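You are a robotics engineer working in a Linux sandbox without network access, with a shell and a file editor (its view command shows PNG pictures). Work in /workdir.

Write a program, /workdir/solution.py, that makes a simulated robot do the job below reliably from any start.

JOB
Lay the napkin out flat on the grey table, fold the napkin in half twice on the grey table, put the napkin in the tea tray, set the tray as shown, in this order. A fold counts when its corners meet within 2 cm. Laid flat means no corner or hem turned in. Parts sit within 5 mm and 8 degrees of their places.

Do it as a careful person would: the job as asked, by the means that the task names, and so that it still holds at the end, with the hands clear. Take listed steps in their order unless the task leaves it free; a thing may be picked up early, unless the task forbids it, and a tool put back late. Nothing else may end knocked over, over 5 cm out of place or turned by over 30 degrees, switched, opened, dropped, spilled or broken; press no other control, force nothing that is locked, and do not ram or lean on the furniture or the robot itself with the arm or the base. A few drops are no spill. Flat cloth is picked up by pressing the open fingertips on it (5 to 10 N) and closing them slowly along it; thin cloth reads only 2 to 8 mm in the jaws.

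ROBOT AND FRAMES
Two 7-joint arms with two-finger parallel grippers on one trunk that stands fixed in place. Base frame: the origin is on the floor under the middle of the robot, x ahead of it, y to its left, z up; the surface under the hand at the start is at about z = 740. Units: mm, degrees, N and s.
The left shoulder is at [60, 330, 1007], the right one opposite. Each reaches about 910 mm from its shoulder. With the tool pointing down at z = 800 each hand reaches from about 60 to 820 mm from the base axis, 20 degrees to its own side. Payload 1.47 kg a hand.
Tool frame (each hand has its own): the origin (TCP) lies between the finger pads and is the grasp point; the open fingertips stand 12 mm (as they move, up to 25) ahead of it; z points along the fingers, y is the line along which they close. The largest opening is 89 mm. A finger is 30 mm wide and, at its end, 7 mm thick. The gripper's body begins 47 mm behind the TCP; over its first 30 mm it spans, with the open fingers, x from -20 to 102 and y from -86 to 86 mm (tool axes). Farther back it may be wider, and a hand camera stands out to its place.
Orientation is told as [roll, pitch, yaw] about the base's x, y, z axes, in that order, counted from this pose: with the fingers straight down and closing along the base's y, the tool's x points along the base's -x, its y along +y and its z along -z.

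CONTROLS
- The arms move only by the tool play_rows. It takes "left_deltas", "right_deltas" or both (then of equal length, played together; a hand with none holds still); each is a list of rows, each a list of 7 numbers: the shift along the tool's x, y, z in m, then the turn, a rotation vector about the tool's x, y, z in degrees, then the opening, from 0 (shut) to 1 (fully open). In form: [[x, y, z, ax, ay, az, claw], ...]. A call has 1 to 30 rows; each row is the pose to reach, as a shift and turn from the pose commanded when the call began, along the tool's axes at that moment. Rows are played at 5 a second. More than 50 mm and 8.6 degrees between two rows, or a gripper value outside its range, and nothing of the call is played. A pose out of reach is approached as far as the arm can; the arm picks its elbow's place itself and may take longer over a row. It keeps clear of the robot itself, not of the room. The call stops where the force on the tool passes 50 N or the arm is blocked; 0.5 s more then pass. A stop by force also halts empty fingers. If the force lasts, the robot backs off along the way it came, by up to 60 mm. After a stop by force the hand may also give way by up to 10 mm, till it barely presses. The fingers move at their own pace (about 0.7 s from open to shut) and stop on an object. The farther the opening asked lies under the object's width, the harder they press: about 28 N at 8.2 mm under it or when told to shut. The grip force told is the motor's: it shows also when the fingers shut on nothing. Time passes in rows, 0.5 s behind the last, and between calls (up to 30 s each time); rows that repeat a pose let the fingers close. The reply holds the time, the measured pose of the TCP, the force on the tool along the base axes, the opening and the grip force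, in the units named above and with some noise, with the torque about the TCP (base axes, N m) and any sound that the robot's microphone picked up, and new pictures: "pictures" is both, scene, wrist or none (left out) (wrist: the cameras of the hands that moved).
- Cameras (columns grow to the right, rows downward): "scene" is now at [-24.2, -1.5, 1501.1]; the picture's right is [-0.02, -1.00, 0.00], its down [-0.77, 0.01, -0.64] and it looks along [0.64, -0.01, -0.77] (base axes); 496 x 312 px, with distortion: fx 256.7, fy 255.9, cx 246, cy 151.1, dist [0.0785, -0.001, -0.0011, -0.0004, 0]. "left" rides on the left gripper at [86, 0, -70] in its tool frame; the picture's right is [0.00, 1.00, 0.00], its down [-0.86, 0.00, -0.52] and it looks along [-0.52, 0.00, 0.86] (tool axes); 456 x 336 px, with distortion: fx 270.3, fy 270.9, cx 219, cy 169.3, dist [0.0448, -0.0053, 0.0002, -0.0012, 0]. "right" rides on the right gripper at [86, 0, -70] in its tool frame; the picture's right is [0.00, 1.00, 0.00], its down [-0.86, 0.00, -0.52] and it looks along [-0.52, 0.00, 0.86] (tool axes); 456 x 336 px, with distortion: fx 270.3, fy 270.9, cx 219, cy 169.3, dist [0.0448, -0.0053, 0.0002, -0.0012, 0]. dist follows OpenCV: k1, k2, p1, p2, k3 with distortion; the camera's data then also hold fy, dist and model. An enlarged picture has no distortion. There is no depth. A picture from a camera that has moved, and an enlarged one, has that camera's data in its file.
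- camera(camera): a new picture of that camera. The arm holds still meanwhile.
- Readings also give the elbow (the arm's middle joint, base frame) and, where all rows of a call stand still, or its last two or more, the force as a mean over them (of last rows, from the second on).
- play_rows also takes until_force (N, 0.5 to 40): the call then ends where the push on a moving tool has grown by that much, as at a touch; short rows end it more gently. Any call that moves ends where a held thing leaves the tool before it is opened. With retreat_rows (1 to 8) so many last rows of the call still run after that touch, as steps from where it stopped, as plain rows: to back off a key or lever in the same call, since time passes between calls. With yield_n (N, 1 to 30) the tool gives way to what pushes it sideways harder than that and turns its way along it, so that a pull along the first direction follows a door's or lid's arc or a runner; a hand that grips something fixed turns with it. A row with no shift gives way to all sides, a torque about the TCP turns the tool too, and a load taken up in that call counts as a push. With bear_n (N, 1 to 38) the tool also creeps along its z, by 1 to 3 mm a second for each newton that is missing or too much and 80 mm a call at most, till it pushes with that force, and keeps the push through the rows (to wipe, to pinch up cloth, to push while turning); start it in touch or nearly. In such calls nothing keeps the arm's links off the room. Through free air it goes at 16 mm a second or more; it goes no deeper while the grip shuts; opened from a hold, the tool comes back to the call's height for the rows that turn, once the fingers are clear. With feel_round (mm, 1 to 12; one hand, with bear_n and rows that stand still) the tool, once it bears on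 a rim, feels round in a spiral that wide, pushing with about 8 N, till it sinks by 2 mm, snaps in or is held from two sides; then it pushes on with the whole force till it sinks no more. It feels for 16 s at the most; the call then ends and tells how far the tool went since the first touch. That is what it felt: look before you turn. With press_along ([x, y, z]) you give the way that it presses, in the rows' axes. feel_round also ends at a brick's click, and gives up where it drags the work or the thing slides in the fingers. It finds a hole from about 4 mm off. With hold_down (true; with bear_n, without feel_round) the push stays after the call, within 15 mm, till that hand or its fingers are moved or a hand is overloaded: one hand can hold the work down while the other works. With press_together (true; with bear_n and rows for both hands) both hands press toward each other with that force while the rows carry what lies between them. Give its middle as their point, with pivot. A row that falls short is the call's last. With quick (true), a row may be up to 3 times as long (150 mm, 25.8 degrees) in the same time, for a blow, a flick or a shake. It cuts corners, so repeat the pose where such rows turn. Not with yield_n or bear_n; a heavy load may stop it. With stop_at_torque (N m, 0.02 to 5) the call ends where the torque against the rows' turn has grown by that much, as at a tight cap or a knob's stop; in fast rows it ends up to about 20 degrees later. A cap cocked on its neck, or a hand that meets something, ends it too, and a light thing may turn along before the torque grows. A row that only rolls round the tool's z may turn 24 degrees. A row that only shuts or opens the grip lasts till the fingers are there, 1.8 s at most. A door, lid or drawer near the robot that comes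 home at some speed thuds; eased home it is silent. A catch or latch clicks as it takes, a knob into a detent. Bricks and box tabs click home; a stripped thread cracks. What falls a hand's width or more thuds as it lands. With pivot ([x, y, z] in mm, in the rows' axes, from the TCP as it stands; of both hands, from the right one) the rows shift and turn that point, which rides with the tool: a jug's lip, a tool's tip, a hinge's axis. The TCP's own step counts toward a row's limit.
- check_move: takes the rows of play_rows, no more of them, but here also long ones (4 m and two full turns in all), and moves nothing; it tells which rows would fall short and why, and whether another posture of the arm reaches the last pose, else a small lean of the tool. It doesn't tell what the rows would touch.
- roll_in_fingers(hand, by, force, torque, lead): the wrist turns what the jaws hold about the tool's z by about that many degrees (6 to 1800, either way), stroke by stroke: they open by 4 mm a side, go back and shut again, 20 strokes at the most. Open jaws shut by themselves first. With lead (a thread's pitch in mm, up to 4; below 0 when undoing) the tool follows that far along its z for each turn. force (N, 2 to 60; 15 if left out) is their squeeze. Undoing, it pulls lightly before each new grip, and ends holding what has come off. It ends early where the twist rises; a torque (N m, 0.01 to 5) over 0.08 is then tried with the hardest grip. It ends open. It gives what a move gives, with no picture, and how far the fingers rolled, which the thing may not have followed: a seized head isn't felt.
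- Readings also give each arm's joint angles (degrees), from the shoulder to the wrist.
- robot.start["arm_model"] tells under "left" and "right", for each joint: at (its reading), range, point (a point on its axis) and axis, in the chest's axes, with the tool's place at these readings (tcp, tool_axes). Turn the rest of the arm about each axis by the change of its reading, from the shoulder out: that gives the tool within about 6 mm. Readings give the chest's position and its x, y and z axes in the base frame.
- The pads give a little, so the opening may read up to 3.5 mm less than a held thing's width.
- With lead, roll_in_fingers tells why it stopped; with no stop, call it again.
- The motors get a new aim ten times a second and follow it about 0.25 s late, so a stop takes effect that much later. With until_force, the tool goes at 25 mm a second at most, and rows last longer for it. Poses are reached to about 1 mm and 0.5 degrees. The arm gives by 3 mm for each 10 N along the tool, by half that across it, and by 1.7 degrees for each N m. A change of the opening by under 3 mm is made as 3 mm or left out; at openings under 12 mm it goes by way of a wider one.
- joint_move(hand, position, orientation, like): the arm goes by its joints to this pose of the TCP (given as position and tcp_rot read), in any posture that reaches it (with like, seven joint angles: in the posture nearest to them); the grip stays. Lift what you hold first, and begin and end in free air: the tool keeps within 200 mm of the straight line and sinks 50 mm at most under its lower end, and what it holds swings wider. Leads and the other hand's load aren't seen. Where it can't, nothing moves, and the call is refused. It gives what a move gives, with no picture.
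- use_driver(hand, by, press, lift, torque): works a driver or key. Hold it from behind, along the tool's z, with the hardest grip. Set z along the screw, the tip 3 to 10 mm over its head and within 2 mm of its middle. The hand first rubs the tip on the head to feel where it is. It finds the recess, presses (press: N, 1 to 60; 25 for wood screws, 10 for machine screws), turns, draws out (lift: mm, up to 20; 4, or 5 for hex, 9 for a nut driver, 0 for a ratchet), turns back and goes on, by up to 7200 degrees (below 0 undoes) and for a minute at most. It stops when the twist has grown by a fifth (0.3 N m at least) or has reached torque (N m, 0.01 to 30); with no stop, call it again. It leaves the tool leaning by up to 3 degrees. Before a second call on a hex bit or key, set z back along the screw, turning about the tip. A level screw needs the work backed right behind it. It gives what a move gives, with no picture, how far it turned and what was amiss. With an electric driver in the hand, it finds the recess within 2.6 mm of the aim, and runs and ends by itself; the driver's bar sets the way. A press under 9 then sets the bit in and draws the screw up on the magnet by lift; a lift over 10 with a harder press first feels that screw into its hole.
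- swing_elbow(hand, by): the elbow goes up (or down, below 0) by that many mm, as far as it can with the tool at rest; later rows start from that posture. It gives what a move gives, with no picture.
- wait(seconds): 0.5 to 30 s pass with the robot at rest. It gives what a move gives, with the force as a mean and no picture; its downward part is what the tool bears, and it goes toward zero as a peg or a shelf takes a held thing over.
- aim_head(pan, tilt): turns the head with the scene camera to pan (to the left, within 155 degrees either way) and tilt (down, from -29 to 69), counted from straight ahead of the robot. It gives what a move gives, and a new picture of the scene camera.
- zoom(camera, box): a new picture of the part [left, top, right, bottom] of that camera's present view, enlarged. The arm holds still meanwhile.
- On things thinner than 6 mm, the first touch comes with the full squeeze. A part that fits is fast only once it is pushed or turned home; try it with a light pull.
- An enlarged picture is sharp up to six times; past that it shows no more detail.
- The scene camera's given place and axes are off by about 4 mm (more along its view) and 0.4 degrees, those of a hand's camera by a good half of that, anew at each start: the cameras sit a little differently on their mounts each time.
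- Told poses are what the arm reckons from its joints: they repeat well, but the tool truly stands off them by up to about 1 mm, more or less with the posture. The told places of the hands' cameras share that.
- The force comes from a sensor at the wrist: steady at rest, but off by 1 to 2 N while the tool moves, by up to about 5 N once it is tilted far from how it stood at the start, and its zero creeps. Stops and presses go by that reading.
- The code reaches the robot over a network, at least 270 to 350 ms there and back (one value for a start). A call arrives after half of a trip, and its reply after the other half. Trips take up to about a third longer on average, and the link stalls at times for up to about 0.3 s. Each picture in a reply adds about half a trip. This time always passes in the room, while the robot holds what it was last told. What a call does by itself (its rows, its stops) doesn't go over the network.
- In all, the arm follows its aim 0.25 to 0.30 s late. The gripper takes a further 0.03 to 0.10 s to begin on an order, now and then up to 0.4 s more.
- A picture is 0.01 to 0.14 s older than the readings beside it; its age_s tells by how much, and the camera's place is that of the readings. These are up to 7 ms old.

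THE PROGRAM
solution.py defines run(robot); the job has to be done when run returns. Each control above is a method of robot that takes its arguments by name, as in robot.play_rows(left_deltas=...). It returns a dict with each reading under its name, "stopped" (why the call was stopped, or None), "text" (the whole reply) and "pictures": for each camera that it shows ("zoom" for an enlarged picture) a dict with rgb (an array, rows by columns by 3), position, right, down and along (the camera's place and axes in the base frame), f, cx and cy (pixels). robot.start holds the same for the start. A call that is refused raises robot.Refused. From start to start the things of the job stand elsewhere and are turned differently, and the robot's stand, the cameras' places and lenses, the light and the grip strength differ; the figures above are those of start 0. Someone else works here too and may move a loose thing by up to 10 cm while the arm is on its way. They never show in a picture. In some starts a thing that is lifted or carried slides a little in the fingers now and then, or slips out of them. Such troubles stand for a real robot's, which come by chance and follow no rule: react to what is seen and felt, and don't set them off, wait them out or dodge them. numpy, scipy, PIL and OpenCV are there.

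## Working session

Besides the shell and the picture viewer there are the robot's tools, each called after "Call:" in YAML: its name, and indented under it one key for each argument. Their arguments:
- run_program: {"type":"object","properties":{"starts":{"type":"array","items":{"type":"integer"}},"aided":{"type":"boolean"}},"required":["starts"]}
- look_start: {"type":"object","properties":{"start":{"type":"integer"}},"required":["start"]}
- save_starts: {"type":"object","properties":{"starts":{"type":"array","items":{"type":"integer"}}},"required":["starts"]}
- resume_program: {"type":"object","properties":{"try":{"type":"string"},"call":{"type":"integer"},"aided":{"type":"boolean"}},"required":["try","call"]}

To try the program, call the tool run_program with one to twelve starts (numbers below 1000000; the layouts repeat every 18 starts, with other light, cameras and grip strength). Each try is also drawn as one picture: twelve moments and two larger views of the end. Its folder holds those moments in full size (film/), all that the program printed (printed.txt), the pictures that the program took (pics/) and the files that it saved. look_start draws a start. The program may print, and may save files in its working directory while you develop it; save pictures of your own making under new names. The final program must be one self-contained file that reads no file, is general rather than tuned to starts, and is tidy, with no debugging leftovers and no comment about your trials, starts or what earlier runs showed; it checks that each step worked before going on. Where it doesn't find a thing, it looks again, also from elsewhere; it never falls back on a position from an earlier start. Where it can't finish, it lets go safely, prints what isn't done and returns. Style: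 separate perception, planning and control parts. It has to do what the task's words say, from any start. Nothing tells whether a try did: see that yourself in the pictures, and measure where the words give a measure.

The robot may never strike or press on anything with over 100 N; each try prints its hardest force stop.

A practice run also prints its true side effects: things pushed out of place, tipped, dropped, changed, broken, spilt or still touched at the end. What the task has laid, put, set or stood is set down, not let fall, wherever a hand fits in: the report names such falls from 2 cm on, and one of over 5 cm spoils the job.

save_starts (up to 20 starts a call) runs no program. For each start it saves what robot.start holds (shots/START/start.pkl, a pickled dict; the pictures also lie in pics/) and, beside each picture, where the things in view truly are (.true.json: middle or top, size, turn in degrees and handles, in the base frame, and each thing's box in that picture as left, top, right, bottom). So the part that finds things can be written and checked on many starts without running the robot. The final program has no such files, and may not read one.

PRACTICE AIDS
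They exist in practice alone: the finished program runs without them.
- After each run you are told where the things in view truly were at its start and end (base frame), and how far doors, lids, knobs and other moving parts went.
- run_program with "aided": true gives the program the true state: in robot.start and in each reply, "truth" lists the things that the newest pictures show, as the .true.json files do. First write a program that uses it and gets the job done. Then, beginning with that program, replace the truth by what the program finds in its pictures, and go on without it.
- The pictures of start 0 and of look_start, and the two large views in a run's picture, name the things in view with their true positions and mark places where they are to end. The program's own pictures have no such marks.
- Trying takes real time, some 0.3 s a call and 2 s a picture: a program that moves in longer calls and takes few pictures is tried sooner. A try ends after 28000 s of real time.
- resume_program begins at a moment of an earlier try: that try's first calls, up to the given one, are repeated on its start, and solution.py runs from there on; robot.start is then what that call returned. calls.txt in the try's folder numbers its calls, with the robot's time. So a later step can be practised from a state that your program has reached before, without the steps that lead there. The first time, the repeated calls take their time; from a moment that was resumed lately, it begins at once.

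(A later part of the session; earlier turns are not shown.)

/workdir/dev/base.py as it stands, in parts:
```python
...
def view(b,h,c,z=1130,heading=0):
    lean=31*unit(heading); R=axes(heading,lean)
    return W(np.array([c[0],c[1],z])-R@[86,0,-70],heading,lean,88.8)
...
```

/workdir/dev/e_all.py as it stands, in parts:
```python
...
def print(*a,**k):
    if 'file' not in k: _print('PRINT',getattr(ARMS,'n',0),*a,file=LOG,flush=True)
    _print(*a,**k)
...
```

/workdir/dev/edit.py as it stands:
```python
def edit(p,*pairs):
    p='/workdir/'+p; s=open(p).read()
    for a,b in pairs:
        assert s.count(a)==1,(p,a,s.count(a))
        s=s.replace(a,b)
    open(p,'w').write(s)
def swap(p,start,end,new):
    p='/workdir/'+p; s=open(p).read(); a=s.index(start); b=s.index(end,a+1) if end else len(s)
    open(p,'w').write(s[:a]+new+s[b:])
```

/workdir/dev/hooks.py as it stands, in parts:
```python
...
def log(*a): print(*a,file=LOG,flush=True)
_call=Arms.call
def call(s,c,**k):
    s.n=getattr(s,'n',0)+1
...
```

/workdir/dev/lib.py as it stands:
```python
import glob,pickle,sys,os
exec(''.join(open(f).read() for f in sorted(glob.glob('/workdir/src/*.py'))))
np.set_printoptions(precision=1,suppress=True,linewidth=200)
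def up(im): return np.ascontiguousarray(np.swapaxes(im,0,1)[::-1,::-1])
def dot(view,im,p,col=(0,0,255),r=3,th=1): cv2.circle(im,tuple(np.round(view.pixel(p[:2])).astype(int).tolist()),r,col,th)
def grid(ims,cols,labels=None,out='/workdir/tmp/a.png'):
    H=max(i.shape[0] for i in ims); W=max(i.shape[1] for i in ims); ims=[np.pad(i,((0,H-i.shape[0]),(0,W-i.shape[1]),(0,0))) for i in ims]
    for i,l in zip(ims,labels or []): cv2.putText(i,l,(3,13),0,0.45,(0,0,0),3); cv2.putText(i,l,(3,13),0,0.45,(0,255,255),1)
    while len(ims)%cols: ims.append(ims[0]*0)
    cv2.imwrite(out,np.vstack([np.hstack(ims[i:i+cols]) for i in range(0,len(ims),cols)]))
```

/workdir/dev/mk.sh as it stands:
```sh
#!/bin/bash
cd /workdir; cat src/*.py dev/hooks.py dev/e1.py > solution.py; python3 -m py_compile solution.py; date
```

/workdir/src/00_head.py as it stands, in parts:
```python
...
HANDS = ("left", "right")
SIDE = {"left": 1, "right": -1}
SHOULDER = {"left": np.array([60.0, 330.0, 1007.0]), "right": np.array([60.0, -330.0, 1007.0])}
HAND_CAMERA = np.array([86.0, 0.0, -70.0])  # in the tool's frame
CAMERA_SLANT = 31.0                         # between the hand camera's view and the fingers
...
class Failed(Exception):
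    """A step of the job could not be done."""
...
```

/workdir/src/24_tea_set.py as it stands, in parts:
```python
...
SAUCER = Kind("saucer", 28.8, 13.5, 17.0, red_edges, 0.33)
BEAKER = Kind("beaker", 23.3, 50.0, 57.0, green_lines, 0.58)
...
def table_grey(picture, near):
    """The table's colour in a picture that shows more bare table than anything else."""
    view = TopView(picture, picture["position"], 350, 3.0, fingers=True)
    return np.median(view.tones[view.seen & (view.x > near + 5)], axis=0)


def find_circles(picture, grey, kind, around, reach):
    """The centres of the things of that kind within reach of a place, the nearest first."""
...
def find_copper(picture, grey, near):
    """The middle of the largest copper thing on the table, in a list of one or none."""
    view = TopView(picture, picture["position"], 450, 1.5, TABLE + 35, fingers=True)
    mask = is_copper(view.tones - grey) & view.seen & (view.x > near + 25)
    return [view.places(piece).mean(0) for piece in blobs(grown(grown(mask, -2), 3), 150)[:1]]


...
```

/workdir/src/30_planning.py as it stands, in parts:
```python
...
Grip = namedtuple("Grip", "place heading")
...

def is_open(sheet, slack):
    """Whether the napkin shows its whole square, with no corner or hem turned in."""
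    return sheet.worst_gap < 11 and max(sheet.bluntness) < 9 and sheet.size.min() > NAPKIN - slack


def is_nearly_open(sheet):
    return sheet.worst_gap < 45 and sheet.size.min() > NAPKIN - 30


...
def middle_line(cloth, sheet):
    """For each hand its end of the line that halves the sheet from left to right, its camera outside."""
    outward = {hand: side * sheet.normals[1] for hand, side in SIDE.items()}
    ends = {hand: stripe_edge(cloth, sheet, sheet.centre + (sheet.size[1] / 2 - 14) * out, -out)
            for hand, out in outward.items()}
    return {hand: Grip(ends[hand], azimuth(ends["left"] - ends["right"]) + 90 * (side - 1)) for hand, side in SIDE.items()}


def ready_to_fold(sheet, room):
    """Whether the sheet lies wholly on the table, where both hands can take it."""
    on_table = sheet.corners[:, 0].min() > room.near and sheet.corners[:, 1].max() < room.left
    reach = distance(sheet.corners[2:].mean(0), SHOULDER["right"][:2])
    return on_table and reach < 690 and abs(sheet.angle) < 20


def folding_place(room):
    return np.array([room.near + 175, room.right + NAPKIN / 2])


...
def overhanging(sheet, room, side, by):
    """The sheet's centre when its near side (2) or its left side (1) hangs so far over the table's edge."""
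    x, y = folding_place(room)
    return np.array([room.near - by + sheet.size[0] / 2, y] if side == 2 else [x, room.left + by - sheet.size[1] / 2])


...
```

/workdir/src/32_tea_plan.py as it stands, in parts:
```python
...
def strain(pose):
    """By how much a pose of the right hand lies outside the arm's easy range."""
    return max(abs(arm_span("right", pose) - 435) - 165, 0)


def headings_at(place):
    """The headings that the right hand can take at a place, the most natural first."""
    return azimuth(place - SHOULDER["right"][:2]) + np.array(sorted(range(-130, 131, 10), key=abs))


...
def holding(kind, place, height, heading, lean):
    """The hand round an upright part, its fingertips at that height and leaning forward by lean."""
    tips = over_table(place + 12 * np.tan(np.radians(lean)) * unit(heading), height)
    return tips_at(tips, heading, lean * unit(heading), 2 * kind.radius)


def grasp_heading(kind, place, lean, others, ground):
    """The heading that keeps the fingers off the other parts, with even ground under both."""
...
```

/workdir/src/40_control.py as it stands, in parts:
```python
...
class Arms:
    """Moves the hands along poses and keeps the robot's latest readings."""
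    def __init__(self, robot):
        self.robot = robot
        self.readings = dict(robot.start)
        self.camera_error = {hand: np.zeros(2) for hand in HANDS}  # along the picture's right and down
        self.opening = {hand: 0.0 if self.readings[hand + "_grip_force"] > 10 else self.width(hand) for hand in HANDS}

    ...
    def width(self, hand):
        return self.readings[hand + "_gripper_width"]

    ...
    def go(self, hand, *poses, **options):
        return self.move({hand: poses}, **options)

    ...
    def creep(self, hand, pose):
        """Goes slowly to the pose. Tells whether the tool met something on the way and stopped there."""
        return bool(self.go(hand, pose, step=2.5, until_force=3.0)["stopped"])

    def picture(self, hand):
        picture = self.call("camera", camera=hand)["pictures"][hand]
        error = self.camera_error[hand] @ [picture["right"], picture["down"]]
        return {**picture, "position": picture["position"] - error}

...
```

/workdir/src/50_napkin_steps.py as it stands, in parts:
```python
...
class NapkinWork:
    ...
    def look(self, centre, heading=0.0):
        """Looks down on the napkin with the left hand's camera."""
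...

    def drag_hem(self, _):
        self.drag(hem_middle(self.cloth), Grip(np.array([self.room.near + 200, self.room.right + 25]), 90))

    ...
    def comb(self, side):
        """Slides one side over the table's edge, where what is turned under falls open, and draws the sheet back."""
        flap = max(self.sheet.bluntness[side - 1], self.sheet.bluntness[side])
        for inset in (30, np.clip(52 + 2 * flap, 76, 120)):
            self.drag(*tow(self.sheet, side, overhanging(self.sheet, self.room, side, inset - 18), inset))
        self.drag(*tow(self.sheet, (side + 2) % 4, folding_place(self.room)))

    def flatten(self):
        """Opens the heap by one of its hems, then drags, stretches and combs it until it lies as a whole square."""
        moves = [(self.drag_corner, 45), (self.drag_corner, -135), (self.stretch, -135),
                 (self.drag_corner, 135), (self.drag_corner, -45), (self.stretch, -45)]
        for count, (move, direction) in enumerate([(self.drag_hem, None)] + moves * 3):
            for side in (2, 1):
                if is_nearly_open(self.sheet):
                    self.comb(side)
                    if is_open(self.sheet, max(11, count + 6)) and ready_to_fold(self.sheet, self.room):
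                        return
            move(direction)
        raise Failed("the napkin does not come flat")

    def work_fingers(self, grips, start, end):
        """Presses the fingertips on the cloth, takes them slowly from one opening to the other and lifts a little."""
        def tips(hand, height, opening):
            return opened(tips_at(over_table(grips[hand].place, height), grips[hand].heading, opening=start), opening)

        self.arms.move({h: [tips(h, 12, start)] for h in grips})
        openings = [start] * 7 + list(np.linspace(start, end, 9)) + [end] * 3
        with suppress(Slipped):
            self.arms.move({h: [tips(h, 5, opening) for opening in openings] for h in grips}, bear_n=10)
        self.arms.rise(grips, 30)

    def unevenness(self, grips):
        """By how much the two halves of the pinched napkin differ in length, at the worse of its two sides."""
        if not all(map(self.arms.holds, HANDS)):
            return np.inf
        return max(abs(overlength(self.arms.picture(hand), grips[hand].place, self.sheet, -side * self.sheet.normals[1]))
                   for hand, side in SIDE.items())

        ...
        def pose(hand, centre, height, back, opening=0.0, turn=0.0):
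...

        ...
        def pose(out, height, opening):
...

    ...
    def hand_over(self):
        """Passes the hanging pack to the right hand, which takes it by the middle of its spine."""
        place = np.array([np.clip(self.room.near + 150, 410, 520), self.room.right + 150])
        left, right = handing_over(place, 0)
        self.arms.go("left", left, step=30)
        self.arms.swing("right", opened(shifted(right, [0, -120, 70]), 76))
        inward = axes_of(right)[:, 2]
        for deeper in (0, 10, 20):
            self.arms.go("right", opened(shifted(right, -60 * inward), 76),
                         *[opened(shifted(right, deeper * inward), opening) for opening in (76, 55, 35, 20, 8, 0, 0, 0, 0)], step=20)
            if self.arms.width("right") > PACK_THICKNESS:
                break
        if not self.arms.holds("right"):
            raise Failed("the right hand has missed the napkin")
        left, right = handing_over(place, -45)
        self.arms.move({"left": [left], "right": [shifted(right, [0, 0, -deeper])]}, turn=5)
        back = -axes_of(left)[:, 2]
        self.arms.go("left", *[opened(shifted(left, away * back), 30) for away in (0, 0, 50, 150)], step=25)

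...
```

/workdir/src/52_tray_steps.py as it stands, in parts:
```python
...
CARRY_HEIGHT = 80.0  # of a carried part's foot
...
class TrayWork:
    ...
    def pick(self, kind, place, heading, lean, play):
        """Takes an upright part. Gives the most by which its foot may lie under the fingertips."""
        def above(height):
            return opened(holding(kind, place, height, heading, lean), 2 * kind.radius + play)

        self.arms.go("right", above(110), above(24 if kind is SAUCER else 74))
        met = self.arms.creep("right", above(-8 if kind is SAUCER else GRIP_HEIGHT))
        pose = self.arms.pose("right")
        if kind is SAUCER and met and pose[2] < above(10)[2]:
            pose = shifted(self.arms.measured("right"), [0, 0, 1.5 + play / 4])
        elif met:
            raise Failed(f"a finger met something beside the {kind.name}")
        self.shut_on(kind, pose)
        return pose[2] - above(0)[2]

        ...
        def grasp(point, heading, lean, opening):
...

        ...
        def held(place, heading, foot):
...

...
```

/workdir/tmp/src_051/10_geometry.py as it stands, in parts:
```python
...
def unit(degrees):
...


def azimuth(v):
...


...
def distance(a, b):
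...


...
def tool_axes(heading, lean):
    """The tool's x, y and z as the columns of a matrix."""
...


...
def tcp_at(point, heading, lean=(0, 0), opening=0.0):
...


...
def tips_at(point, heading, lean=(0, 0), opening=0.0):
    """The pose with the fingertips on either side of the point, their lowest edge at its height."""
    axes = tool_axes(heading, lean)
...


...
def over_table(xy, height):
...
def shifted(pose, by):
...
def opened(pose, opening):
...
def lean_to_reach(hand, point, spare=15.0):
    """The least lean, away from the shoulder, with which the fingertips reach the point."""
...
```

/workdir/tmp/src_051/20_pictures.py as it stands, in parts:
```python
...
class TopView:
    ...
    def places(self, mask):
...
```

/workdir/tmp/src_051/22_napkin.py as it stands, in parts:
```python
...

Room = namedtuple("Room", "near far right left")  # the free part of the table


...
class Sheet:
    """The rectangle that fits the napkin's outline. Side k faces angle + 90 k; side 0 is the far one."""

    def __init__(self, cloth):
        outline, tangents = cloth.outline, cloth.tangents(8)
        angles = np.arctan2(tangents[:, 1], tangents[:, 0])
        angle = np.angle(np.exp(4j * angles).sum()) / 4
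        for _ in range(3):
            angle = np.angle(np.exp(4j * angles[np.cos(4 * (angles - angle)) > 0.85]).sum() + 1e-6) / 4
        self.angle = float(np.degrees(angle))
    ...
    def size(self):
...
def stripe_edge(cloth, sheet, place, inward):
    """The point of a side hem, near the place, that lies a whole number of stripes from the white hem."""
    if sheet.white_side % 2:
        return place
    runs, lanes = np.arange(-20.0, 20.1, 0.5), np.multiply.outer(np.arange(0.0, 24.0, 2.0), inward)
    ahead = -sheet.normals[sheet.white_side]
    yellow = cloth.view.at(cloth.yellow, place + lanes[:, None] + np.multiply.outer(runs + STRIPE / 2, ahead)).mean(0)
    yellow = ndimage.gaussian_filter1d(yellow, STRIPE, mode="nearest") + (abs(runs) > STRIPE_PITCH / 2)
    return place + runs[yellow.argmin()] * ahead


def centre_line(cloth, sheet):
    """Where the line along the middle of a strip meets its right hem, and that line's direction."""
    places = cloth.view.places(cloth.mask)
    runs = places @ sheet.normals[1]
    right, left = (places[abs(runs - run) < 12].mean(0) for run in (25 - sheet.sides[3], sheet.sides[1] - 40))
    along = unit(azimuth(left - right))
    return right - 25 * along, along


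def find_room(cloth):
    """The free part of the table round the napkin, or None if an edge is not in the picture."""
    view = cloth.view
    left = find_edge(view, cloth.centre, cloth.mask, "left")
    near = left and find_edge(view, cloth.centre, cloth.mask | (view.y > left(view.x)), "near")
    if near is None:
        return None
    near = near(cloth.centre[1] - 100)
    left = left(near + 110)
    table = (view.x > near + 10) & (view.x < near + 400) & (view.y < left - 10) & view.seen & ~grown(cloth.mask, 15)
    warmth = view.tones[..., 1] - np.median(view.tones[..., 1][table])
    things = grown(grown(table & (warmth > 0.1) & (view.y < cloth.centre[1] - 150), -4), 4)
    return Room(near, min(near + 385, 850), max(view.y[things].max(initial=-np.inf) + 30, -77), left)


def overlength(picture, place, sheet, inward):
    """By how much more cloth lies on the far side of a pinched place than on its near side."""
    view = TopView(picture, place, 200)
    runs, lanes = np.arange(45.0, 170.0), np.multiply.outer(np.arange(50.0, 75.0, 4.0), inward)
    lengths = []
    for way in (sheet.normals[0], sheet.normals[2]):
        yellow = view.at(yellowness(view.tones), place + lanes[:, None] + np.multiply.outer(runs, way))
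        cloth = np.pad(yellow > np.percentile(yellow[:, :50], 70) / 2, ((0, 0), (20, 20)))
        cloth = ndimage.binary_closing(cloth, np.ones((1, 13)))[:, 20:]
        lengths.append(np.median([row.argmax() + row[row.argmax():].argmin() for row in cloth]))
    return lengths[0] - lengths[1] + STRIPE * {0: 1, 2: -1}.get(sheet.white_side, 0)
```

```bash
cd /workdir && python3 - <<'EOF'
exec(open('dev/edit.py').read())
swap('src/50_napkin_steps.py','    def flatten(self):','    def work_fingers','''    def brush_corners(self):
        """Skims the shut fingertips outward over each corner, to lay down a tip that stands up."""
        for corners in ({"left": 0, "right": 3}, {"left": 1, "right": 2}):
            self.arms.move({hand: brushing(hand, self.sheet, k) for hand, k in corners.items()}, step=25)
        self.look(self.sheet.centre)

    def flatten(self):
        """Opens the heap by one of its hems, then drags, stretches and combs it until it lies as a whole square."""
        moves = [partial(self.drag_corner, 45), partial(self.drag_corner, -135), partial(self.stretch, -135),
                 partial(self.drag_corner, 135), partial(self.drag_corner, -45), partial(self.stretch, -45)]
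        for count, move in enumerate([self.drag_hem] + moves * 3):
            for side in (NEAR, LEFT):
                if is_nearly_open(self.sheet):
                    self.comb(side)
                    if self.sheet.worst_gap < 18 and ready_to_fold(self.sheet, self.room):
                        self.brush_corners()
                        if is_open(self.sheet, max(11, count + 6)):
                            return
            move()
        raise Failed("the napkin does not come flat")

''')
edit('src/50_napkin_steps.py',("def drag_hem(self, _):","def drag_hem(self):"))
edit('src/30_planning.py',
("def is_open(sheet, slack):",'''def brushing(hand, sheet, corner):
    """The poses that skim the shut fingertips outward over a corner of the sheet."""
    tip, inward = sheet.corners[corner], -unit(sheet.angle + 45 + 90 * corner)
    lean = lean_to_reach(hand, over_table(tip, 60))
    return [tips_at(over_table(tip + inset * inward, height), 0, lean)
            for inset, height in ((40, 70), (40, 12), (38, 4), (38, 4), (20, 4), (0, 4), (-6, 4), (-6, 60))]


def is_open(sheet, slack):'''),
("""    \"\"\"The sheet's centre when its near side (2) or its left side (1) hangs so far over the table's edge.\"\"\"
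    x, y = folding_place(room)
    return np.array([room.near - by + sheet.size[0] / 2, y] if side == 2 else [x, room.left + by - sheet.size[1] / 2])
""","""    \"\"\"The sheet's centre when its near or its left side hangs so far over the table's edge.\"\"\"
    (x, y), (depth, width) = folding_place(room), sheet.size
    return np.array([room.near - by + depth / 2, y] if side == NEAR else [x, room.left + by - width / 2])
"""))
edit('src/22_napkin.py',
("""Room = namedtuple("Room", "near far right left")  # the free part of the table
""","""Room = namedtuple("Room", "near far right left")  # the free part of the table that the left hand can work on
FAR, LEFT, NEAR, RIGHT = range(4)                 # the sides of the napkin
"""),
("Side k faces angle + 90 k; side 0 is the far one.","Side k faces the direction angle + 90 k."),
("""    runs = places @ sheet.normals[1]
    right, left = (places[abs(runs - run) < 12].mean(0) for run in (25 - sheet.sides[3], sheet.sides[1] - 40))""",
"""    runs = places @ sheet.normals[LEFT]
    right, left = (places[abs(runs - run) < 12].mean(0) for run in (25 - sheet.sides[RIGHT], sheet.sides[LEFT] - 40))"""),
("""    return Room(near, min(near + 385, 850), max(view.y[things].max(initial=-np.inf) + 30, -77), left)""",
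"""    far, right = LEFT_HAND_RANGE
    return Room(near, min(near + 385, far), max(view.y[things].max(initial=-np.inf) + 30, right), left)"""),
("for way in (sheet.normals[0], sheet.normals[2]):","for way in sheet.normals[[FAR, NEAR]]:"),
("{0: 1, 2: -1}","{FAR: 1, NEAR: -1}"),
("    if sheet.white_side % 2:","    if sheet.white_side in (LEFT, RIGHT):"))
edit('src/00_head.py',("HAND_CAMERA =","LEFT_HAND_RANGE = (850.0, -77.0)            # the farthest ahead and to the right that it can press on the table\nHAND_CAMERA ="))
edit('src/30_planning.py',
("""    outward = {hand: side * sheet.normals[1] for hand, side in SIDE.items()}
    ends = {hand: stripe_edge(cloth, sheet, sheet.centre + (sheet.size[1] / 2 - 14) * out, -out)
            for hand, out in outward.items()}
    return {hand: Grip(ends[hand], azimuth(ends["left"] - ends["right"]) + 90 * (side - 1)) for hand, side in SIDE.items()}
""","""    left, right = (stripe_edge(cloth, sheet, sheet.centre + (sheet.size[1] / 2 - 14) * outward, -outward)
                   for outward in sheet.normals[[LEFT, RIGHT]])
    return {"left": Grip(left, azimuth(left - right)), "right": Grip(right, azimuth(right - left))}
"""),
("""\"\"\"The left hand's pose, holding the pack by its closed corner, and the right hand's round the middle of its spine.\"\"\"""",
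"""\"\"\"The left hand's pose at the pack's closed corner, and the right hand's round the middle of its spine.\"\"\""""))
edit('src/40_control.py',
("""{hand: 0.0 if self.readings[hand + "_grip_force"] > 10 else self.width(hand) for hand in HANDS}""","""{hand: self.width(hand) for hand in HANDS}       # as last asked for"""))
edit('src/50_napkin_steps.py',
("""        return max(abs(overlength(self.arms.picture(hand), grips[hand].place, self.sheet, -side * self.sheet.normals[1]))
                   for hand, side in SIDE.items())""","""        return max(abs(overlength(self.arms.picture(hand), grip.place, self.sheet, -unit(grip.heading)))
                   for hand, grip in grips.items())"""))
edit('dev/hooks.py',("_call=Arms.call\n","""_i=Arms.__init__
def _ini(s,r):
    _i(s,r); s.opening={h:0.0 if s.readings[h+'_grip_force']>10 else s.width(h) for h in HANDS}
Arms.__init__=_ini
_call=Arms.call
"""))
EOF
cat src/*.py | awk 'length>120{print NR": "$0}'
```

```text
1181:         self.arms.go("left", *[pose(start + share * (end - start), height, lean) for share, height, lean in path], step=20)
1215:                          *[opened(shifted(right, deeper * inward), opening) for opening in (76, 55, 35, 20, 8, 0, 0, 0, 0)], step=20)
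1403:             return tcp_at(point - 12 * tool_axes(heading, lean * unit(heading))[:, 2], heading, lean * unit(heading), opening)
1415:         high, low, down = (grasp(over_table(spot, height), facing, lean + caddy.tilt, width - 9) for height in (100, 48, 24))
1450:         self.arms.go("right", held(part.place, heading, CARRY_HEIGHT), held(goal, facing, CARRY_HEIGHT), step=35, turn=7)
```

```bash
cd /workdir && python3 - <<'EOF'
exec(open('dev/edit.py').read())
edit('src/50_napkin_steps.py',
("""        self.arms.go("left", *[pose(start + share * (end - start), height, lean) for share, height, lean in path], step=20)""",
"""        self.arms.go("left", *[pose(start + share * (end - start), *rest) for share, *rest in path], step=20)"""),
("""            self.arms.go("right", opened(shifted(right, -60 * inward), 76),
                         *[opened(shifted(right, deeper * inward), opening) for opening in (76, 55, 35, 20, 8, 0, 0, 0, 0)], step=20)""",
"""            grip = shifted(right, deeper * inward)
            self.arms.go("right", opened(shifted(right, -60 * inward), 76),
                         *[opened(grip, opening) for opening in (76, 55, 35, 20, 8, 0, 0, 0, 0)], step=20)"""))
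edit('src/52_tray_steps.py',
("""            return tcp_at(point - 12 * tool_axes(heading, lean * unit(heading))[:, 2], heading, lean * unit(heading), opening)""",
"""            lean = lean * unit(heading)
            return tcp_at(point - 12 * tool_axes(heading, lean)[:, 2], heading, lean, opening)"""),
("""        high, low, down = (grasp(over_table(spot, height), facing, lean + caddy.tilt, width - 9) for height in (100, 48, 24))""",
"""        high, low, down = (grasp(over_table(spot, height), facing, lean + caddy.tilt, width - 9)
                           for height in (100, 48, 24))"""),
("""held(goal, facing, CARRY_HEIGHT), step=35, turn=7)""","""held(goal, facing, CARRY_HEIGHT), step=35)"""),
("""        self.arms.go("right", above(110), above(24 if kind is SAUCER else 74))""","""        self.arms.go("right", above(110), above(74))"""))
edit('src/40_control.py',("step=2.5, until_force","step=3, until_force"))
EOF
cat > dev/moved.py <<'EOF'
import glob,pickle,sys,numpy as np
for d in sorted(glob.glob(f'/workdir/runs/{sys.argv[1]}*')):
    last={}; out=[]
    for f in sorted(glob.glob(d+'/pic_*.pkl')):
        T=[t for t in pickle.load(open(f,'rb'))['truth'] or [] if 'centre' in t and t['name']!='napkin']
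        for t in T:
            k=t.get('id',t['name']+str(t.get('part',''))); c=np.array(t['centre'])
            known=last.setdefault(t['name'],[])
            dd=[np.linalg.norm(c-q) for q in known]
            if known and 1.9<min(dd)<(100 if t['name'] in('tea tray','cup board') else 40) and c[2]<790: out.append((f[-7:-4],t['name'].split()[-1],round(min(dd)),c.astype(int).tolist()))
            if not known or min(dd)>1.9: known.append(c)
    print(d[-3:],str(out).replace("'",'').replace(', ',','))
EOF
python3 dev/moved.py 057
```

```text
180 [(232,beaker,3,[750,-127,779])]
181 []
183 [(158,beaker,30,[341,-298,774])]
185 []
187 []
188 []
189 [(169,saucer,40,[378,-202,756])]
190 []
191 []
193 []
195 [(163,beaker,4,[404,-279,774]),(163,board,4,[390,-257,744])]
197 []
```

```bash
cd /workdir && cat > tmp/q.py <<'EOF'
exec(open('/workdir/dev/lib.py').read())
d='/workdir/runs/057_start183/'
P=lambda n:pickle.load(open(d+f'pic_{n:03d}.pkl','rb'))['pic']
grey=table_grey(P(149),266); p=P(149)
parts=[x for k in (SAUCER,BEAKER) for x in find_circles(p,grey,k,p['position'][:2],420)]+find_copper(p,grey,266); print(parts)
place=np.array([344.2,-195.3]); others=[q for q in parts if distance(q,place)>35]
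g=partial(ground_heights,P(153),grey)
h=grasp_heading(SAUCER,place,0,others,g); print(h,[(int(x),int(strain(holding(SAUCER,place,10,x,0)))) for x in headings_at(place)[:9]])
grid([P(n)['rgb'][:,:,::-1] for n in (149,153,158)],3)
EOF
python3 tmp/q.py; sed -n '150,158p' runs/057_start183/calls.txt | tr '\n' ';'
```

```text
[array([ 343.8, -191.4]), array([ 608.5, -149.6]), array([ 344. , -265.7]), array([ 363.1, -369. ]), array([ 389.3, -480.5])]
-64.64082611975908 [(25, 31), (15, 31), (35, 31), (5, 31), (45, 31), (-4, 31), (55, 31), (-14, 31), (65, 31)]
150 360.3 s play_rows;151 360.7 s camera;152 362.6 s play_rows;153 363.0 s camera;154 365.7 s play_rows;155 368.6 s play_rows;156 371.3 s play_rows;157 375.0 s play_rows;158 375.3 s camera;
```

View /workdir/tmp/a.png

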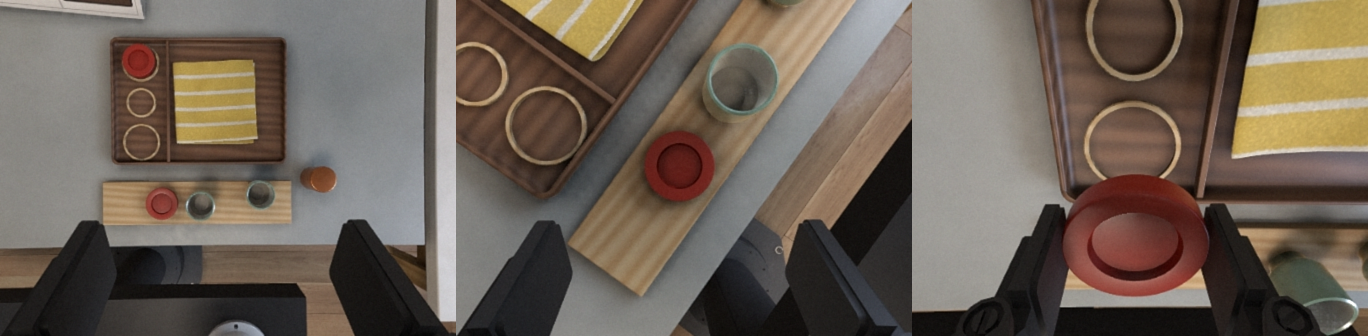

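```bash
cd /workdir && cat > dev/final.sh <<'EOF'
#!/bin/bash
cd /workdir; cat src/*.py | python3 -c "import sys; sys.stdout.write(sys.stdin.read().rstrip()+'\n')" > solution.py; python3 -m py_compile solution.py; wc -l solution.py; awk 'length>120{print NR": "$0}' solution.py; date
EOF
bash dev/final.sh
```

```text
1510 solution.py
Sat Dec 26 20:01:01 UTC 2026
```

Call:
run_program:
  starts: [199,200,201,202,204,206,208,210,212,213,214,215]

```text
start 199: the program ran to its end; ended at 597 s after 266 calls; force stops 0; side effects: none; picture: runs/059_start199/film.png
truly, at the start (base frame, mm): napkin middle [562.0, 254.0, 758.0], its own corners [[488.0, 256.0, 741.0], [553.0, 337.0, 747.0], [694.0, 296.0, 741.0], [535.0, 155.0, 741.0]], 33% lying open; grey table top [700.0, -185.0, 740.0], turned 90.0 degrees; tea tray top [642.0, -423.0, 745.0], turned -92.0 degrees; tea tray middle [644.0, -373.0, 749.0], turned -92.0 degrees; red saucer middle [444.0, -207.0, 756.0], turned -89.0 degrees; green tea beaker middle [446.0, -354.0, 774.0], turned -89.0 degrees; red saucer middle [445.0, -282.0, 756.0], turned -89.0 degrees; green tea beaker middle [447.0, -422.0, 774.0], turned -89.0 degrees; copper tea caddy middle [456.0, -545.0, 774.0], turned 178.0 degrees; cup board middle [446.0, -346.0, 744.0], turned -89.0 degrees; tea tray leaflet middle [892.0, -109.0, 873.0], turned -87.0 degrees
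truly, at the end (base frame, mm): napkin middle [644.0, -409.0, 747.0], its own corners [[710.0, -486.0, 746.0], [712.0, -476.0, 746.0], [712.0, -479.0, 748.0], [712.0, -486.0, 746.0]], 28% lying open; grey table top [700.0, -185.0, 740.0], turned 90.0 degrees; tea tray top [642.0, -423.0, 745.0], turned -92.0 degrees; tea tray middle [644.0, -373.0, 749.0], turned -92.0 degrees; red saucer middle [576.0, -262.0, 752.0], turned -103.0 degrees; green tea beaker middle [724.0, -268.0, 779.0], turned -28.0 degrees; red saucer middle [722.0, -267.0, 752.0], turned -148.0 degrees; green tea beaker middle [576.0, -263.0, 779.0], turned -79.0 degrees; copper tea caddy middle [649.0, -265.0, 775.0], turned -97.0 degrees; cup board middle [446.0, -346.0, 744.0], turned -89.0 degrees
Done: the napkin lies folded in the tray, and the tray is set.

start 200: the program ran to its end; ended at 633 s after 274 calls; force stops 0; side effects: none; picture: runs/059_start200/film.png
truly, at the start (base frame, mm): napkin middle [491.0, 306.0, 759.0], its own corners [[437.0, 329.0, 741.0], [508.0, 400.0, 746.0], [609.0, 294.0, 745.0], [447.0, 232.0, 743.0]], 34% lying open; grey table top [650.0, -185.0, 740.0], turned 90.0 degrees; tea tray top [599.0, -429.0, 745.0], turned -93.0 degrees; tea tray middle [602.0, -379.0, 749.0], turned -93.0 degrees; red saucer middle [407.0, -182.0, 755.0], turned -28.0 degrees; green tea beaker middle [392.0, -368.0, 774.0], turned -90.0 degrees; red saucer middle [392.0, -296.0, 756.0], turned -90.0 degrees; green tea beaker middle [401.0, -592.0, 765.0], turned -126.0 degrees; copper tea caddy middle [392.0, -504.0, 779.0], turned -90.0 degrees; cup board middle [392.0, -360.0, 744.0], turned -90.0 degrees
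truly, at the end (base frame, mm): napkin middle [593.0, -414.0, 747.0], its own corners [[659.0, -491.0, 750.0], [658.0, -486.0, 746.0], [661.0, -484.0, 755.0], [659.0, -489.0, 755.0]], 27% lying open; grey table top [650.0, -185.0, 740.0], turned 90.0 degrees; tea tray top [599.0, -429.0, 745.0], turned -93.0 degrees; tea tray middle [602.0, -379.0, 749.0], turned -93.0 degrees; red saucer middle [536.0, -266.0, 752.0], turned -106.0 degrees; green tea beaker middle [681.0, -276.0, 779.0], turned -65.0 degrees; red saucer middle [681.0, -275.0, 752.0], turned -40.0 degrees; green tea beaker middle [534.0, -267.0, 779.0], turned -93.0 degrees; copper tea caddy middle [608.0, -271.0, 775.0], turned -65.0 degrees; cup board middle [387.0, -360.0, 744.0], turned -88.0 degrees
Trying again: the place for the beaker has moved.
Done: the napkin lies folded in the tray, and the tray is set.

start 201: the program ran to its end; ended at 621 s after 280 calls; force stops 0; side effects: none; picture: runs/059_start201/film.png
truly, at the start (base frame, mm): napkin middle [423.0, 373.0, 759.0], its own corners [[384.0, 388.0, 741.0], [456.0, 447.0, 746.0], [547.0, 358.0, 755.0], [359.0, 281.0, 741.0]], 33% lying open; grey table top [600.0, -85.0, 740.0], turned 90.0 degrees; tea tray top [528.0, -315.0, 745.0], turned -90.0 degrees; tea tray middle [528.0, -265.0, 749.0], turned -90.0 degrees; red saucer middle [530.0, -32.0, 747.0], turned -64.0 degrees; green tea beaker middle [342.0, -268.0, 774.0], turned -90.0 degrees; red saucer middle [342.0, -196.0, 756.0], turned -90.0 degrees; green tea beaker middle [360.0, -370.0, 774.0], turned 72.0 degrees; copper tea caddy middle [386.0, -475.0, 770.0], turned 126.0 degrees; cup board middle [342.0, -260.0, 744.0], turned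 -90.0 degrees; tea tray leaflet middle [793.0, 39.0, 873.0], turned -94.0 degrees
truly, at the end (base frame, mm): napkin middle [522.0, -303.0, 747.0], its own corners [[592.0, -375.0, 746.0], [592.0, -370.0, 746.0], [594.0, -370.0, 748.0], [591.0, -376.0, 747.0]], 25% lying open; grey table top [600.0, -85.0, 740.0], turned 90.0 degrees; tea tray top [528.0, -315.0, 745.0], turned -90.0 degrees; tea tray middle [528.0, -265.0, 749.0], turned -90.0 degrees; red saucer middle [600.0, -157.0, 752.0], turned -98.0 degrees; green tea beaker middle [599.0, -156.0, 779.0], turned -148.0 degrees; red saucer middle [454.0, -156.0, 752.0], turned 164.0 degrees; green tea beaker middle [454.0, -157.0, 779.0], turned 102.0 degrees; copper tea caddy middle [530.0, -157.0, 775.0], turned 150.0 degrees; cup board middle [342.0, -260.0, 744.0], turned -90.0 degrees
Trying again: the beaker is not in the fingers.
Done: the napkin lies folded in the tray, and the tray is set.

start 202: the program ran to its end; ended at 544 s after 231 calls; force stops 0; side effects: none; picture: runs/059_start202/film.png
truly, at the start (base frame, mm): napkin middle [588.0, 355.0, 759.0], its own corners [[508.0, 356.0, 741.0], [582.0, 435.0, 751.0], [721.0, 398.0, 741.0], [540.0, 274.0, 742.0]], 32% lying open; grey table top [700.0, -85.0, 740.0], turned 90.0 degrees; tea tray top [625.0, -358.0, 745.0], turned -88.0 degrees; tea tray middle [624.0, -308.0, 749.0], turned -88.0 degrees; red saucer middle [458.0, -86.0, 756.0], turned -73.0 degrees; green tea beaker middle [442.0, -268.0, 774.0], turned -90.0 degrees; red saucer middle [442.0, -196.0, 756.0], turned -90.0 degrees; green tea beaker middle [442.0, -336.0, 774.0], turned -90.0 degrees; copper tea caddy middle [442.0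, -404.0, 779.0], turned -90.0 degrees; cup board middle [442.0, -260.0, 744.0], turned -90.0 degrees
truly, at the end (base frame, mm): napkin middle [606.0, 29.0, 758.0], its own corners [[686.0, 56.0, 749.0], [605.0, 49.0, 746.0], [721.0, 28.0, 746.0], [714.0, -3.0, 746.0]], 26% lying open; grey table top [700.0, -85.0, 740.0], turned 90.0 degrees; tea tray top [658.0, -71.0, 745.0], turned -56.0 degrees; tea tray middle [630.0, -30.0, 749.0], turned -56.0 degrees; red saucer middle [513.0, -193.0, 756.0], turned -34.0 degrees; green tea beaker middle [464.0, -341.0, 774.0], turned -97.0 degrees; red saucer middle [473.0, -269.0, 756.0], turned -98.0 degrees; green tea beaker middle [455.0, -408.0, 774.0], turned -98.0 degrees; copper tea caddy middle [446.0, -476.0, 779.0], turned -97.0 degrees; cup board middle [465.0, -334.0, 744.0], turned -98.0 degrees
Trying again: the napkin has come undone in the tray.
Trying again: the hands would meet.
Not done: the napkin is not folded and stowed, and the tray is not set, because what was held has slipped out.

start 204: the program ran to its end; ended at 548 s after 250 calls; force stops 0; side effects: none; picture: runs/059_start204/film.png
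truly, at the start (base frame, mm): napkin middle [536.0, 261.0, 757.0], its own corners [[479.0, 323.0, 750.0], [558.0, 343.0, 752.0], [664.0, 244.0, 741.0], [463.0, 182.0, 741.0]], 34% lying open; grey table top [650.0, -185.0, 740.0], turned 90.0 degrees; tea tray top [582.0, -463.0, 745.0], turned -85.0 degrees; tea tray middle [578.0, -413.0, 749.0], turned -85.0 degrees; red saucer middle [392.0, -220.0, 756.0], turned -90.0 degrees; green tea beaker middle [392.0, -368.0, 774.0], turned -90.0 degrees; red saucer middle [392.0, -296.0, 756.0], turned -90.0 degrees; green tea beaker middle [392.0, -436.0, 774.0], turned -90.0 degrees; copper tea caddy middle [395.0, -589.0, 770.0], turned 39.0 degrees; cup board middle [392.0, -360.0, 744.0], turned -90.0 degrees
truly, at the end (base frame, mm): napkin middle [581.0, -451.0, 747.0], its own corners [[655.0, -520.0, 748.0], [657.0, -507.0, 746.0], [658.0, -512.0, 749.0], [652.0, -520.0, 749.0]], 27% lying open; grey table top [650.0, -185.0, 740.0], turned 90.0 degrees; tea tray top [582.0, -463.0, 745.0], turned -85.0 degrees; tea tray middle [578.0, -413.0, 749.0], turned -85.0 degrees; red saucer middle [496.0, -313.0, 752.0], turned -103.0 degrees; green tea beaker middle [641.0, -301.0, 779.0], turned 21.0 degrees; red saucer middle [642.0, -300.0, 752.0], turned -170.0 degrees; green tea beaker middle [495.0, -313.0, 779.0], turned -68.0 degrees; copper tea caddy middle [569.0, -306.0, 775.0], turned 81.0 degrees; cup board middle [392.0, -360.0, 744.0], turned -90.0 degrees
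Done: the napkin lies folded in the tray, and the tray is set.

start 206: the program ran to its end; ended at 1390 s after 583 calls; force stops 0; side effects: none; picture: runs/059_start206/film.png
truly, at the start (base frame, mm): napkin middle [606.0, 389.0, 758.0], its own corners [[557.0, 414.0, 741.0], [623.0, 482.0, 755.0], [736.0, 383.0, 741.0], [553.0, 331.0, 741.0]], 33% lying open; grey table top [800.0, -85.0, 740.0], turned 90.0 degrees; tea tray top [740.0, -330.0, 745.0], turned -95.0 degrees; tea tray middle [744.0, -280.0, 749.0], turned -95.0 degrees; red saucer middle [606.0, -27.0, 747.0], turned 66.0 degrees; green tea beaker middle [542.0, -281.0, 774.0], turned -89.0 degrees; red saucer middle [542.0, -209.0, 756.0], turned -89.0 degrees; green tea beaker middle [543.0, -349.0, 774.0], turned -89.0 degrees; copper tea caddy middle [557.0, -503.0, 762.0], turned -177.0 degrees; cup board middle [542.0, -273.0, 744.0], turned -89.0 degrees
truly, at the end (base frame, mm): napkin middle [738.0, -314.0, 748.0], its own corners [[811.0, -385.0, 746.0], [814.0, -372.0, 746.0], [804.0, -386.0, 752.0], [807.0, -388.0, 746.0]], 27% lying open; grey table top [800.0, -85.0, 740.0], turned 90.0 degrees; tea tray top [740.0, -330.0, 745.0], turned -95.0 degrees; tea tray middle [744.0, -280.0, 749.0], turned -95.0 degrees; green tea beaker middle [824.0, -177.0, 779.0], turned -160.0 degrees; red saucer middle [681.0, -164.0, 752.0], turned -158.0 degrees; green tea beaker middle [681.0, -164.0, 779.0], turned -92.0 degrees; copper tea caddy middle [753.0, -171.0, 775.0], turned -140.0 degrees; cup board middle [542.0, -273.0, 744.0], turned -89.0 degrees
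truly, parts that move: green mailer left front ear turns from 90 (shut) to 0 (open) degrees: -0 at the start, -0 to -0 on the way, -0 at the end
Trying again: the napkin could not be pinched at its middle.
Done: the napkin lies folded in the tray, and the tray is set.

start 208: the program ran to its end; ended at 560 s after 248 calls; force stops 0; side effects: none; picture: runs/059_start208/film.png
truly, at the start (base frame, mm): napkin middle [531.0, 195.0, 758.0], its own corners [[509.0, 224.0, 741.0], [587.0, 261.0, 759.0], [638.0, 106.0, 741.0], [457.0, 156.0, 742.0]], 34% lying open; grey table top [650.0, -235.0, 740.0], turned 90.0 degrees; tea tray top [604.0, -490.0, 745.0], turned -90.0 degrees; tea tray middle [604.0, -440.0, 749.0], turned -90.0 degrees; red saucer middle [407.0, -214.0, 752.0], turned 100.0 degrees; green tea beaker middle [392.0, -418.0, 774.0], turned -90.0 degrees; red saucer middle [392.0, -346.0, 756.0], turned -90.0 degrees; green tea beaker middle [415.0, -486.0, 774.0], turned -94.0 degrees; copper tea caddy middle [430.0, -632.0, 770.0], turned -152.0 degrees; cup board middle [392.0, -410.0, 744.0], turned -90.0 degrees; tea tray leaflet middle [849.0, -96.0, 873.0], turned -90.0 degrees
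truly, at the end (base frame, mm): napkin middle [602.0, -480.0, 747.0], its own corners [[669.0, -551.0, 747.0], [669.0, -549.0, 746.0], [676.0, -546.0, 756.0], [670.0, -552.0, 756.0]], 27% lying open; grey table top [650.0, -235.0, 740.0], turned 90.0 degrees; tea tray top [604.0, -490.0, 745.0], turned -90.0 degrees; tea tray middle [604.0, -440.0, 749.0], turned -90.0 degrees; red saucer middle [531.0, -331.0, 752.0], turned 40.0 degrees; green tea beaker middle [679.0, -333.0, 779.0], turned -19.0 degrees; red saucer middle [677.0, -332.0, 752.0], turned -157.0 degrees; green tea beaker middle [531.0, -330.0, 779.0], turned -72.0 degrees; copper tea caddy middle [607.0, -332.0, 775.0], turned -114.0 degrees; cup board middle [392.0, -410.0, 744.0], turned -90.0 degrees
Done: the napkin lies folded in the tray, and the tray is set.

start 210: the program ran to its end; ended at 590 s after 256 calls; force stops 0; side effects: none; picture: runs/059_start210/film.png
truly, at the start (base frame, mm): napkin middle [532.0, 286.0, 757.0], its own corners [[462.0, 284.0, 740.0], [543.0, 385.0, 763.0], [670.0, 322.0, 741.0], [496.0, 222.0, 741.0]], 34% lying open; grey table top [700.0, -135.0, 740.0], turned 90.0 degrees; tea tray top [653.0, -389.0, 745.0], turned -87.0 degrees; tea tray middle [651.0, -339.0, 749.0], turned -87.0 degrees; red saucer middle [459.0, -116.0, 752.0], turned 26.0 degrees; green tea beaker middle [442.0, -318.0, 774.0], turned -90.0 degrees; red saucer middle [442.0, -246.0, 756.0], turned -90.0 degrees; green tea beaker middle [461.0, -404.0, 774.0], turned 64.0 degrees; copper tea caddy middle [471.0, -537.0, 762.0], turned -178.0 degrees; cup board middle [442.0, -310.0, 744.0], turned -90.0 degrees
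truly, at the end (base frame, mm): napkin middle [651.0, -388.0, 748.0], its own corners [[731.0, -447.0, 746.0], [728.0, -436.0, 746.0], [733.0, -444.0, 750.0], [727.0, -453.0, 753.0]], 27% lying open; grey table top [700.0, -135.0, 740.0], turned 90.0 degrees; tea tray top [653.0, -389.0, 745.0], turned -87.0 degrees; tea tray middle [651.0, -339.0, 749.0], turned -87.0 degrees; red saucer middle [572.0, -234.0, 752.0], turned -41.0 degrees; green tea beaker middle [719.0, -225.0, 779.0], turned -58.0 degrees; red saucer middle [718.0, -226.0, 752.0], turned -140.0 degrees; green tea beaker middle [573.0, -234.0, 779.0], turned 78.0 degrees; copper tea caddy middle [645.0, -230.0, 775.0], turned -97.0 degrees; cup board middle [439.0, -310.0, 744.0], turned -89.0 degrees
Done: the napkin lies folded in the tray, and the tray is set.

start 212: the program ran to its end; ended at 565 s after 250 calls; force stops 0; side effects: none; picture: runs/059_start212/film.png
truly, at the start (base frame, mm): napkin middle [464.0, 275.0, 757.0], its own corners [[435.0, 300.0, 741.0], [527.0, 342.0, 748.0], [579.0, 199.0, 741.0], [416.0, 203.0, 741.0]], 36% lying open; grey table top [650.0, -185.0, 740.0], turned 90.0 degrees; tea tray top [601.0, -446.0, 745.0], turned -92.0 degrees; tea tray middle [603.0, -396.0, 749.0], turned -92.0 degrees; red saucer middle [402.0, -94.0, 747.0], turned -62.0 degrees; green tea beaker middle [392.0, -368.0, 774.0], turned -90.0 degrees; red saucer middle [392.0, -296.0, 756.0], turned -90.0 degrees; green tea beaker middle [392.0, -436.0, 774.0], turned -90.0 degrees; copper tea caddy middle [393.0, -591.0, 770.0], turned 34.0 degrees; cup board middle [392.0, -360.0, 744.0], turned -90.0 degrees
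truly, at the end (base frame, mm): napkin middle [597.0, -430.0, 747.0], its own corners [[666.0, -506.0, 747.0], [666.0, -496.0, 746.0], [668.0, -500.0, 748.0], [664.0, -506.0, 748.0]], 26% lying open; grey table top [650.0, -185.0, 740.0], turned 90.0 degrees; tea tray top [601.0, -446.0, 745.0], turned -92.0 degrees; tea tray middle [603.0, -396.0, 749.0], turned -92.0 degrees; red saucer middle [534.0, -286.0, 752.0], turned -100.0 degrees; green tea beaker middle [681.0, -290.0, 779.0], turned -15.0 degrees; red saucer middle [680.0, -290.0, 752.0], turned 153.0 degrees; green tea beaker middle [532.0, -286.0, 779.0], turned -74.0 degrees; copper tea caddy middle [607.0, -288.0, 775.0], turned 71.0 degrees; cup board middle [392.0, -360.0, 744.0], turned -90.0 degrees
Done: the napkin lies folded in the tray, and the tray is set.

start 213: the program ran to its end; ended at 645 s after 280 calls; force stops 0; side effects: none; picture: runs/059_start213/film.png
truly, at the start (base frame, mm): napkin middle [566.0, 354.0, 758.0], its own corners [[534.0, 374.0, 741.0], [585.0, 439.0, 748.0], [691.0, 336.0, 741.0], [519.0, 277.0, 741.0]], 33% lying open; grey table top [650.0, -85.0, 740.0], turned 90.0 degrees; tea tray top [598.0, -349.0, 745.0], turned -88.0 degrees; tea tray middle [596.0, -299.0, 749.0], turned -88.0 degrees; red saucer middle [406.0, -66.0, 752.0], turned 90.0 degrees; green tea beaker middle [408.0, -279.0, 774.0], turned -156.0 degrees; red saucer middle [396.0, -193.0, 756.0], turned -91.0 degrees; green tea beaker middle [416.0, -488.0, 765.0], turned 171.0 degrees; copper tea caddy middle [408.0, -416.0, 779.0], turned 85.0 degrees; cup board middle [395.0, -257.0, 744.0], turned -91.0 degrees
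truly, at the end (base frame, mm): napkin middle [589.0, -339.0, 748.0], its own corners [[660.0, -410.0, 747.0], [658.0, -407.0, 746.0], [664.0, -404.0, 752.0], [658.0, -410.0, 748.0]], 27% lying open; grey table top [650.0, -85.0, 740.0], turned 90.0 degrees; tea tray top [598.0, -349.0, 745.0], turned -88.0 degrees; tea tray middle [595.0, -299.0, 749.0], turned -88.0 degrees; red saucer middle [518.0, -196.0, 752.0], turned 10.0 degrees; green tea beaker middle [664.0, -190.0, 779.0], turned -161.0 degrees; red saucer middle [664.0, -190.0, 752.0], turned -51.0 degrees; green tea beaker middle [518.0, -195.0, 779.0], turned -133.0 degrees; copper tea caddy middle [591.0, -193.0, 775.0], turned 101.0 degrees; cup board middle [390.0, -257.0, 744.0], turned -90.0 degrees
Trying again: the robot refused a move: it found no way there; nothing moved.
Done: the napkin lies folded in the tray, and the tray is set.

start 214: the program ran to its end; ended at 529 s after 239 calls; force stops 0; side effects: none; picture: runs/059_start214/film.png
truly, at the start (base frame, mm): napkin middle [506.0, 260.0, 761.0], its own corners [[472.0, 281.0, 744.0], [554.0, 331.0, 760.0], [616.0, 215.0, 742.0], [450.0, 187.0, 741.0]], 30% lying open; grey table top [650.0, -185.0, 740.0], turned 90.0 degrees; tea tray top [605.0, -416.0, 745.0], turned -85.0 degrees; tea tray middle [601.0, -366.0, 749.0], turned -85.0 degrees; red saucer middle [462.0, -110.0, 747.0], turned 64.0 degrees; green tea beaker middle [392.0, -368.0, 774.0], turned -90.0 degrees; red saucer middle [392.0, -296.0, 756.0], turned -90.0 degrees; green tea beaker middle [392.0, -436.0, 774.0], turned -90.0 degrees; copper tea caddy middle [419.0, -591.0, 762.0], turned -7.0 degrees; cup board middle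 [392.0, -360.0, 744.0], turned -90.0 degrees
truly, at the end (base frame, mm): napkin middle [600.0, -406.0, 747.0], its own corners [[676.0, -471.0, 746.0], [674.0, -464.0, 746.0], [679.0, -466.0, 749.0], [673.0, -473.0, 747.0]], 27% lying open; grey table top [650.0, -185.0, 740.0], turned 90.0 degrees; tea tray top [605.0, -416.0, 745.0], turned -85.0 degrees; tea tray middle [601.0, -366.0, 749.0], turned -85.0 degrees; red saucer middle [667.0, -253.0, 752.0], turned 40.0 degrees; green tea beaker middle [666.0, -253.0, 779.0], turned -178.0 degrees; red saucer middle [520.0, -265.0, 752.0], turned -142.0 degrees; green tea beaker middle [520.0, -266.0, 779.0], turned -68.0 degrees; copper tea caddy middle [592.0, -259.0, 775.0], turned 103.0 degrees; cup board middle [392.0, -360.0, 744.0], turned -90.0 degrees
Done: the napkin lies folded in the tray, and the tray is set.

start 215: the program ran to its end; ended at 628 s after 277 calls; force stops 0; side effects: none; picture: runs/059_start215/film.png
truly, at the start (base frame, mm): napkin middle [499.0, 337.0, 754.0], its own corners [[441.0, 355.0, 741.0], [552.0, 410.0, 742.0], [627.0, 275.0, 741.0], [452.0, 267.0, 749.0]], 38% lying open; grey table top [600.0, -135.0, 740.0], turned 90.0 degrees; tea tray top [562.0, -386.0, 745.0], turned -89.0 degrees; tea tray middle [562.0, -336.0, 749.0], turned -89.0 degrees; red saucer middle [348.0, -123.0, 753.0], turned -103.0 degrees; green tea beaker middle [342.0, -318.0, 774.0], turned -90.0 degrees; red saucer middle [342.0, -246.0, 756.0], turned -90.0 degrees; green tea beaker middle [342.0, -386.0, 774.0], turned -90.0 degrees; copper tea caddy middle [367.0, -539.0, 762.0], turned 5.0 degrees; cup board middle [342.0, -310.0, 744.0], turned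 -90.0 degrees; tea tray leaflet middle [813.0, -79.0, 873.0], turned -86.0 degrees
truly, at the end (base frame, mm): napkin middle [565.0, -375.0, 747.0], its own corners [[635.0, -448.0, 746.0], [634.0, -444.0, 746.0], [639.0, -442.0, 748.0], [635.0, -448.0, 748.0]], 27% lying open; grey table top [600.0, -135.0, 740.0], turned 90.0 degrees; tea tray top [562.0, -386.0, 745.0], turned -89.0 degrees; tea tray middle [562.0, -336.0, 749.0], turned -89.0 degrees; red saucer middle [487.0, -228.0, 752.0], turned 179.0 degrees; green tea beaker middle [633.0, -226.0, 779.0], turned -22.0 degrees; red saucer middle [632.0, -227.0, 752.0], turned -146.0 degrees; green tea beaker middle [486.0, -226.0, 779.0], turned -88.0 degrees; copper tea caddy middle [561.0, -228.0, 775.0], turned 10.0 degrees; cup board middle [340.0, -309.0, 744.0], turned -89.0 degrees
Done: the napkin lies folded in the tray, and the tray is set.
```

```bash
cd /workdir && cp solution.py tmp/solution_059.py; ls runs/059_start202/pics | grep png | tr '\n' ' ' | sed 's/.png//g'; echo; grep -n camera runs/059_start202/calls.txt | cut -d: -f2 | cut -d' ' -f1 | tr '\n' ' '
```

```text
000_left 000_right 000_scene 004_left 006_left 015_left 023_left 031_left 040_left 048_left 051_left 058_left 061_left 068_left 071_left 078_left 087_left 094_left 102_left 109_left 116_left 125_left 127_left 129_left 131_left 138_left 139_right 147_left 154_left 161_left 171_left 174_right 178_left 184_left 202_right 209_right 219_left 221_left 223_left 225_left 233_left 239_left 246_left 255_left 257_left 269_left 271_left 
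3 5 11 17 23 30 36 38 44 46 52 54 60 67 73 79 85 91 98 100 102 104 109 110 117 123 129 138 141 144 150 165 171 180 182 184 186 193 199 205 214 216 227 229 
```

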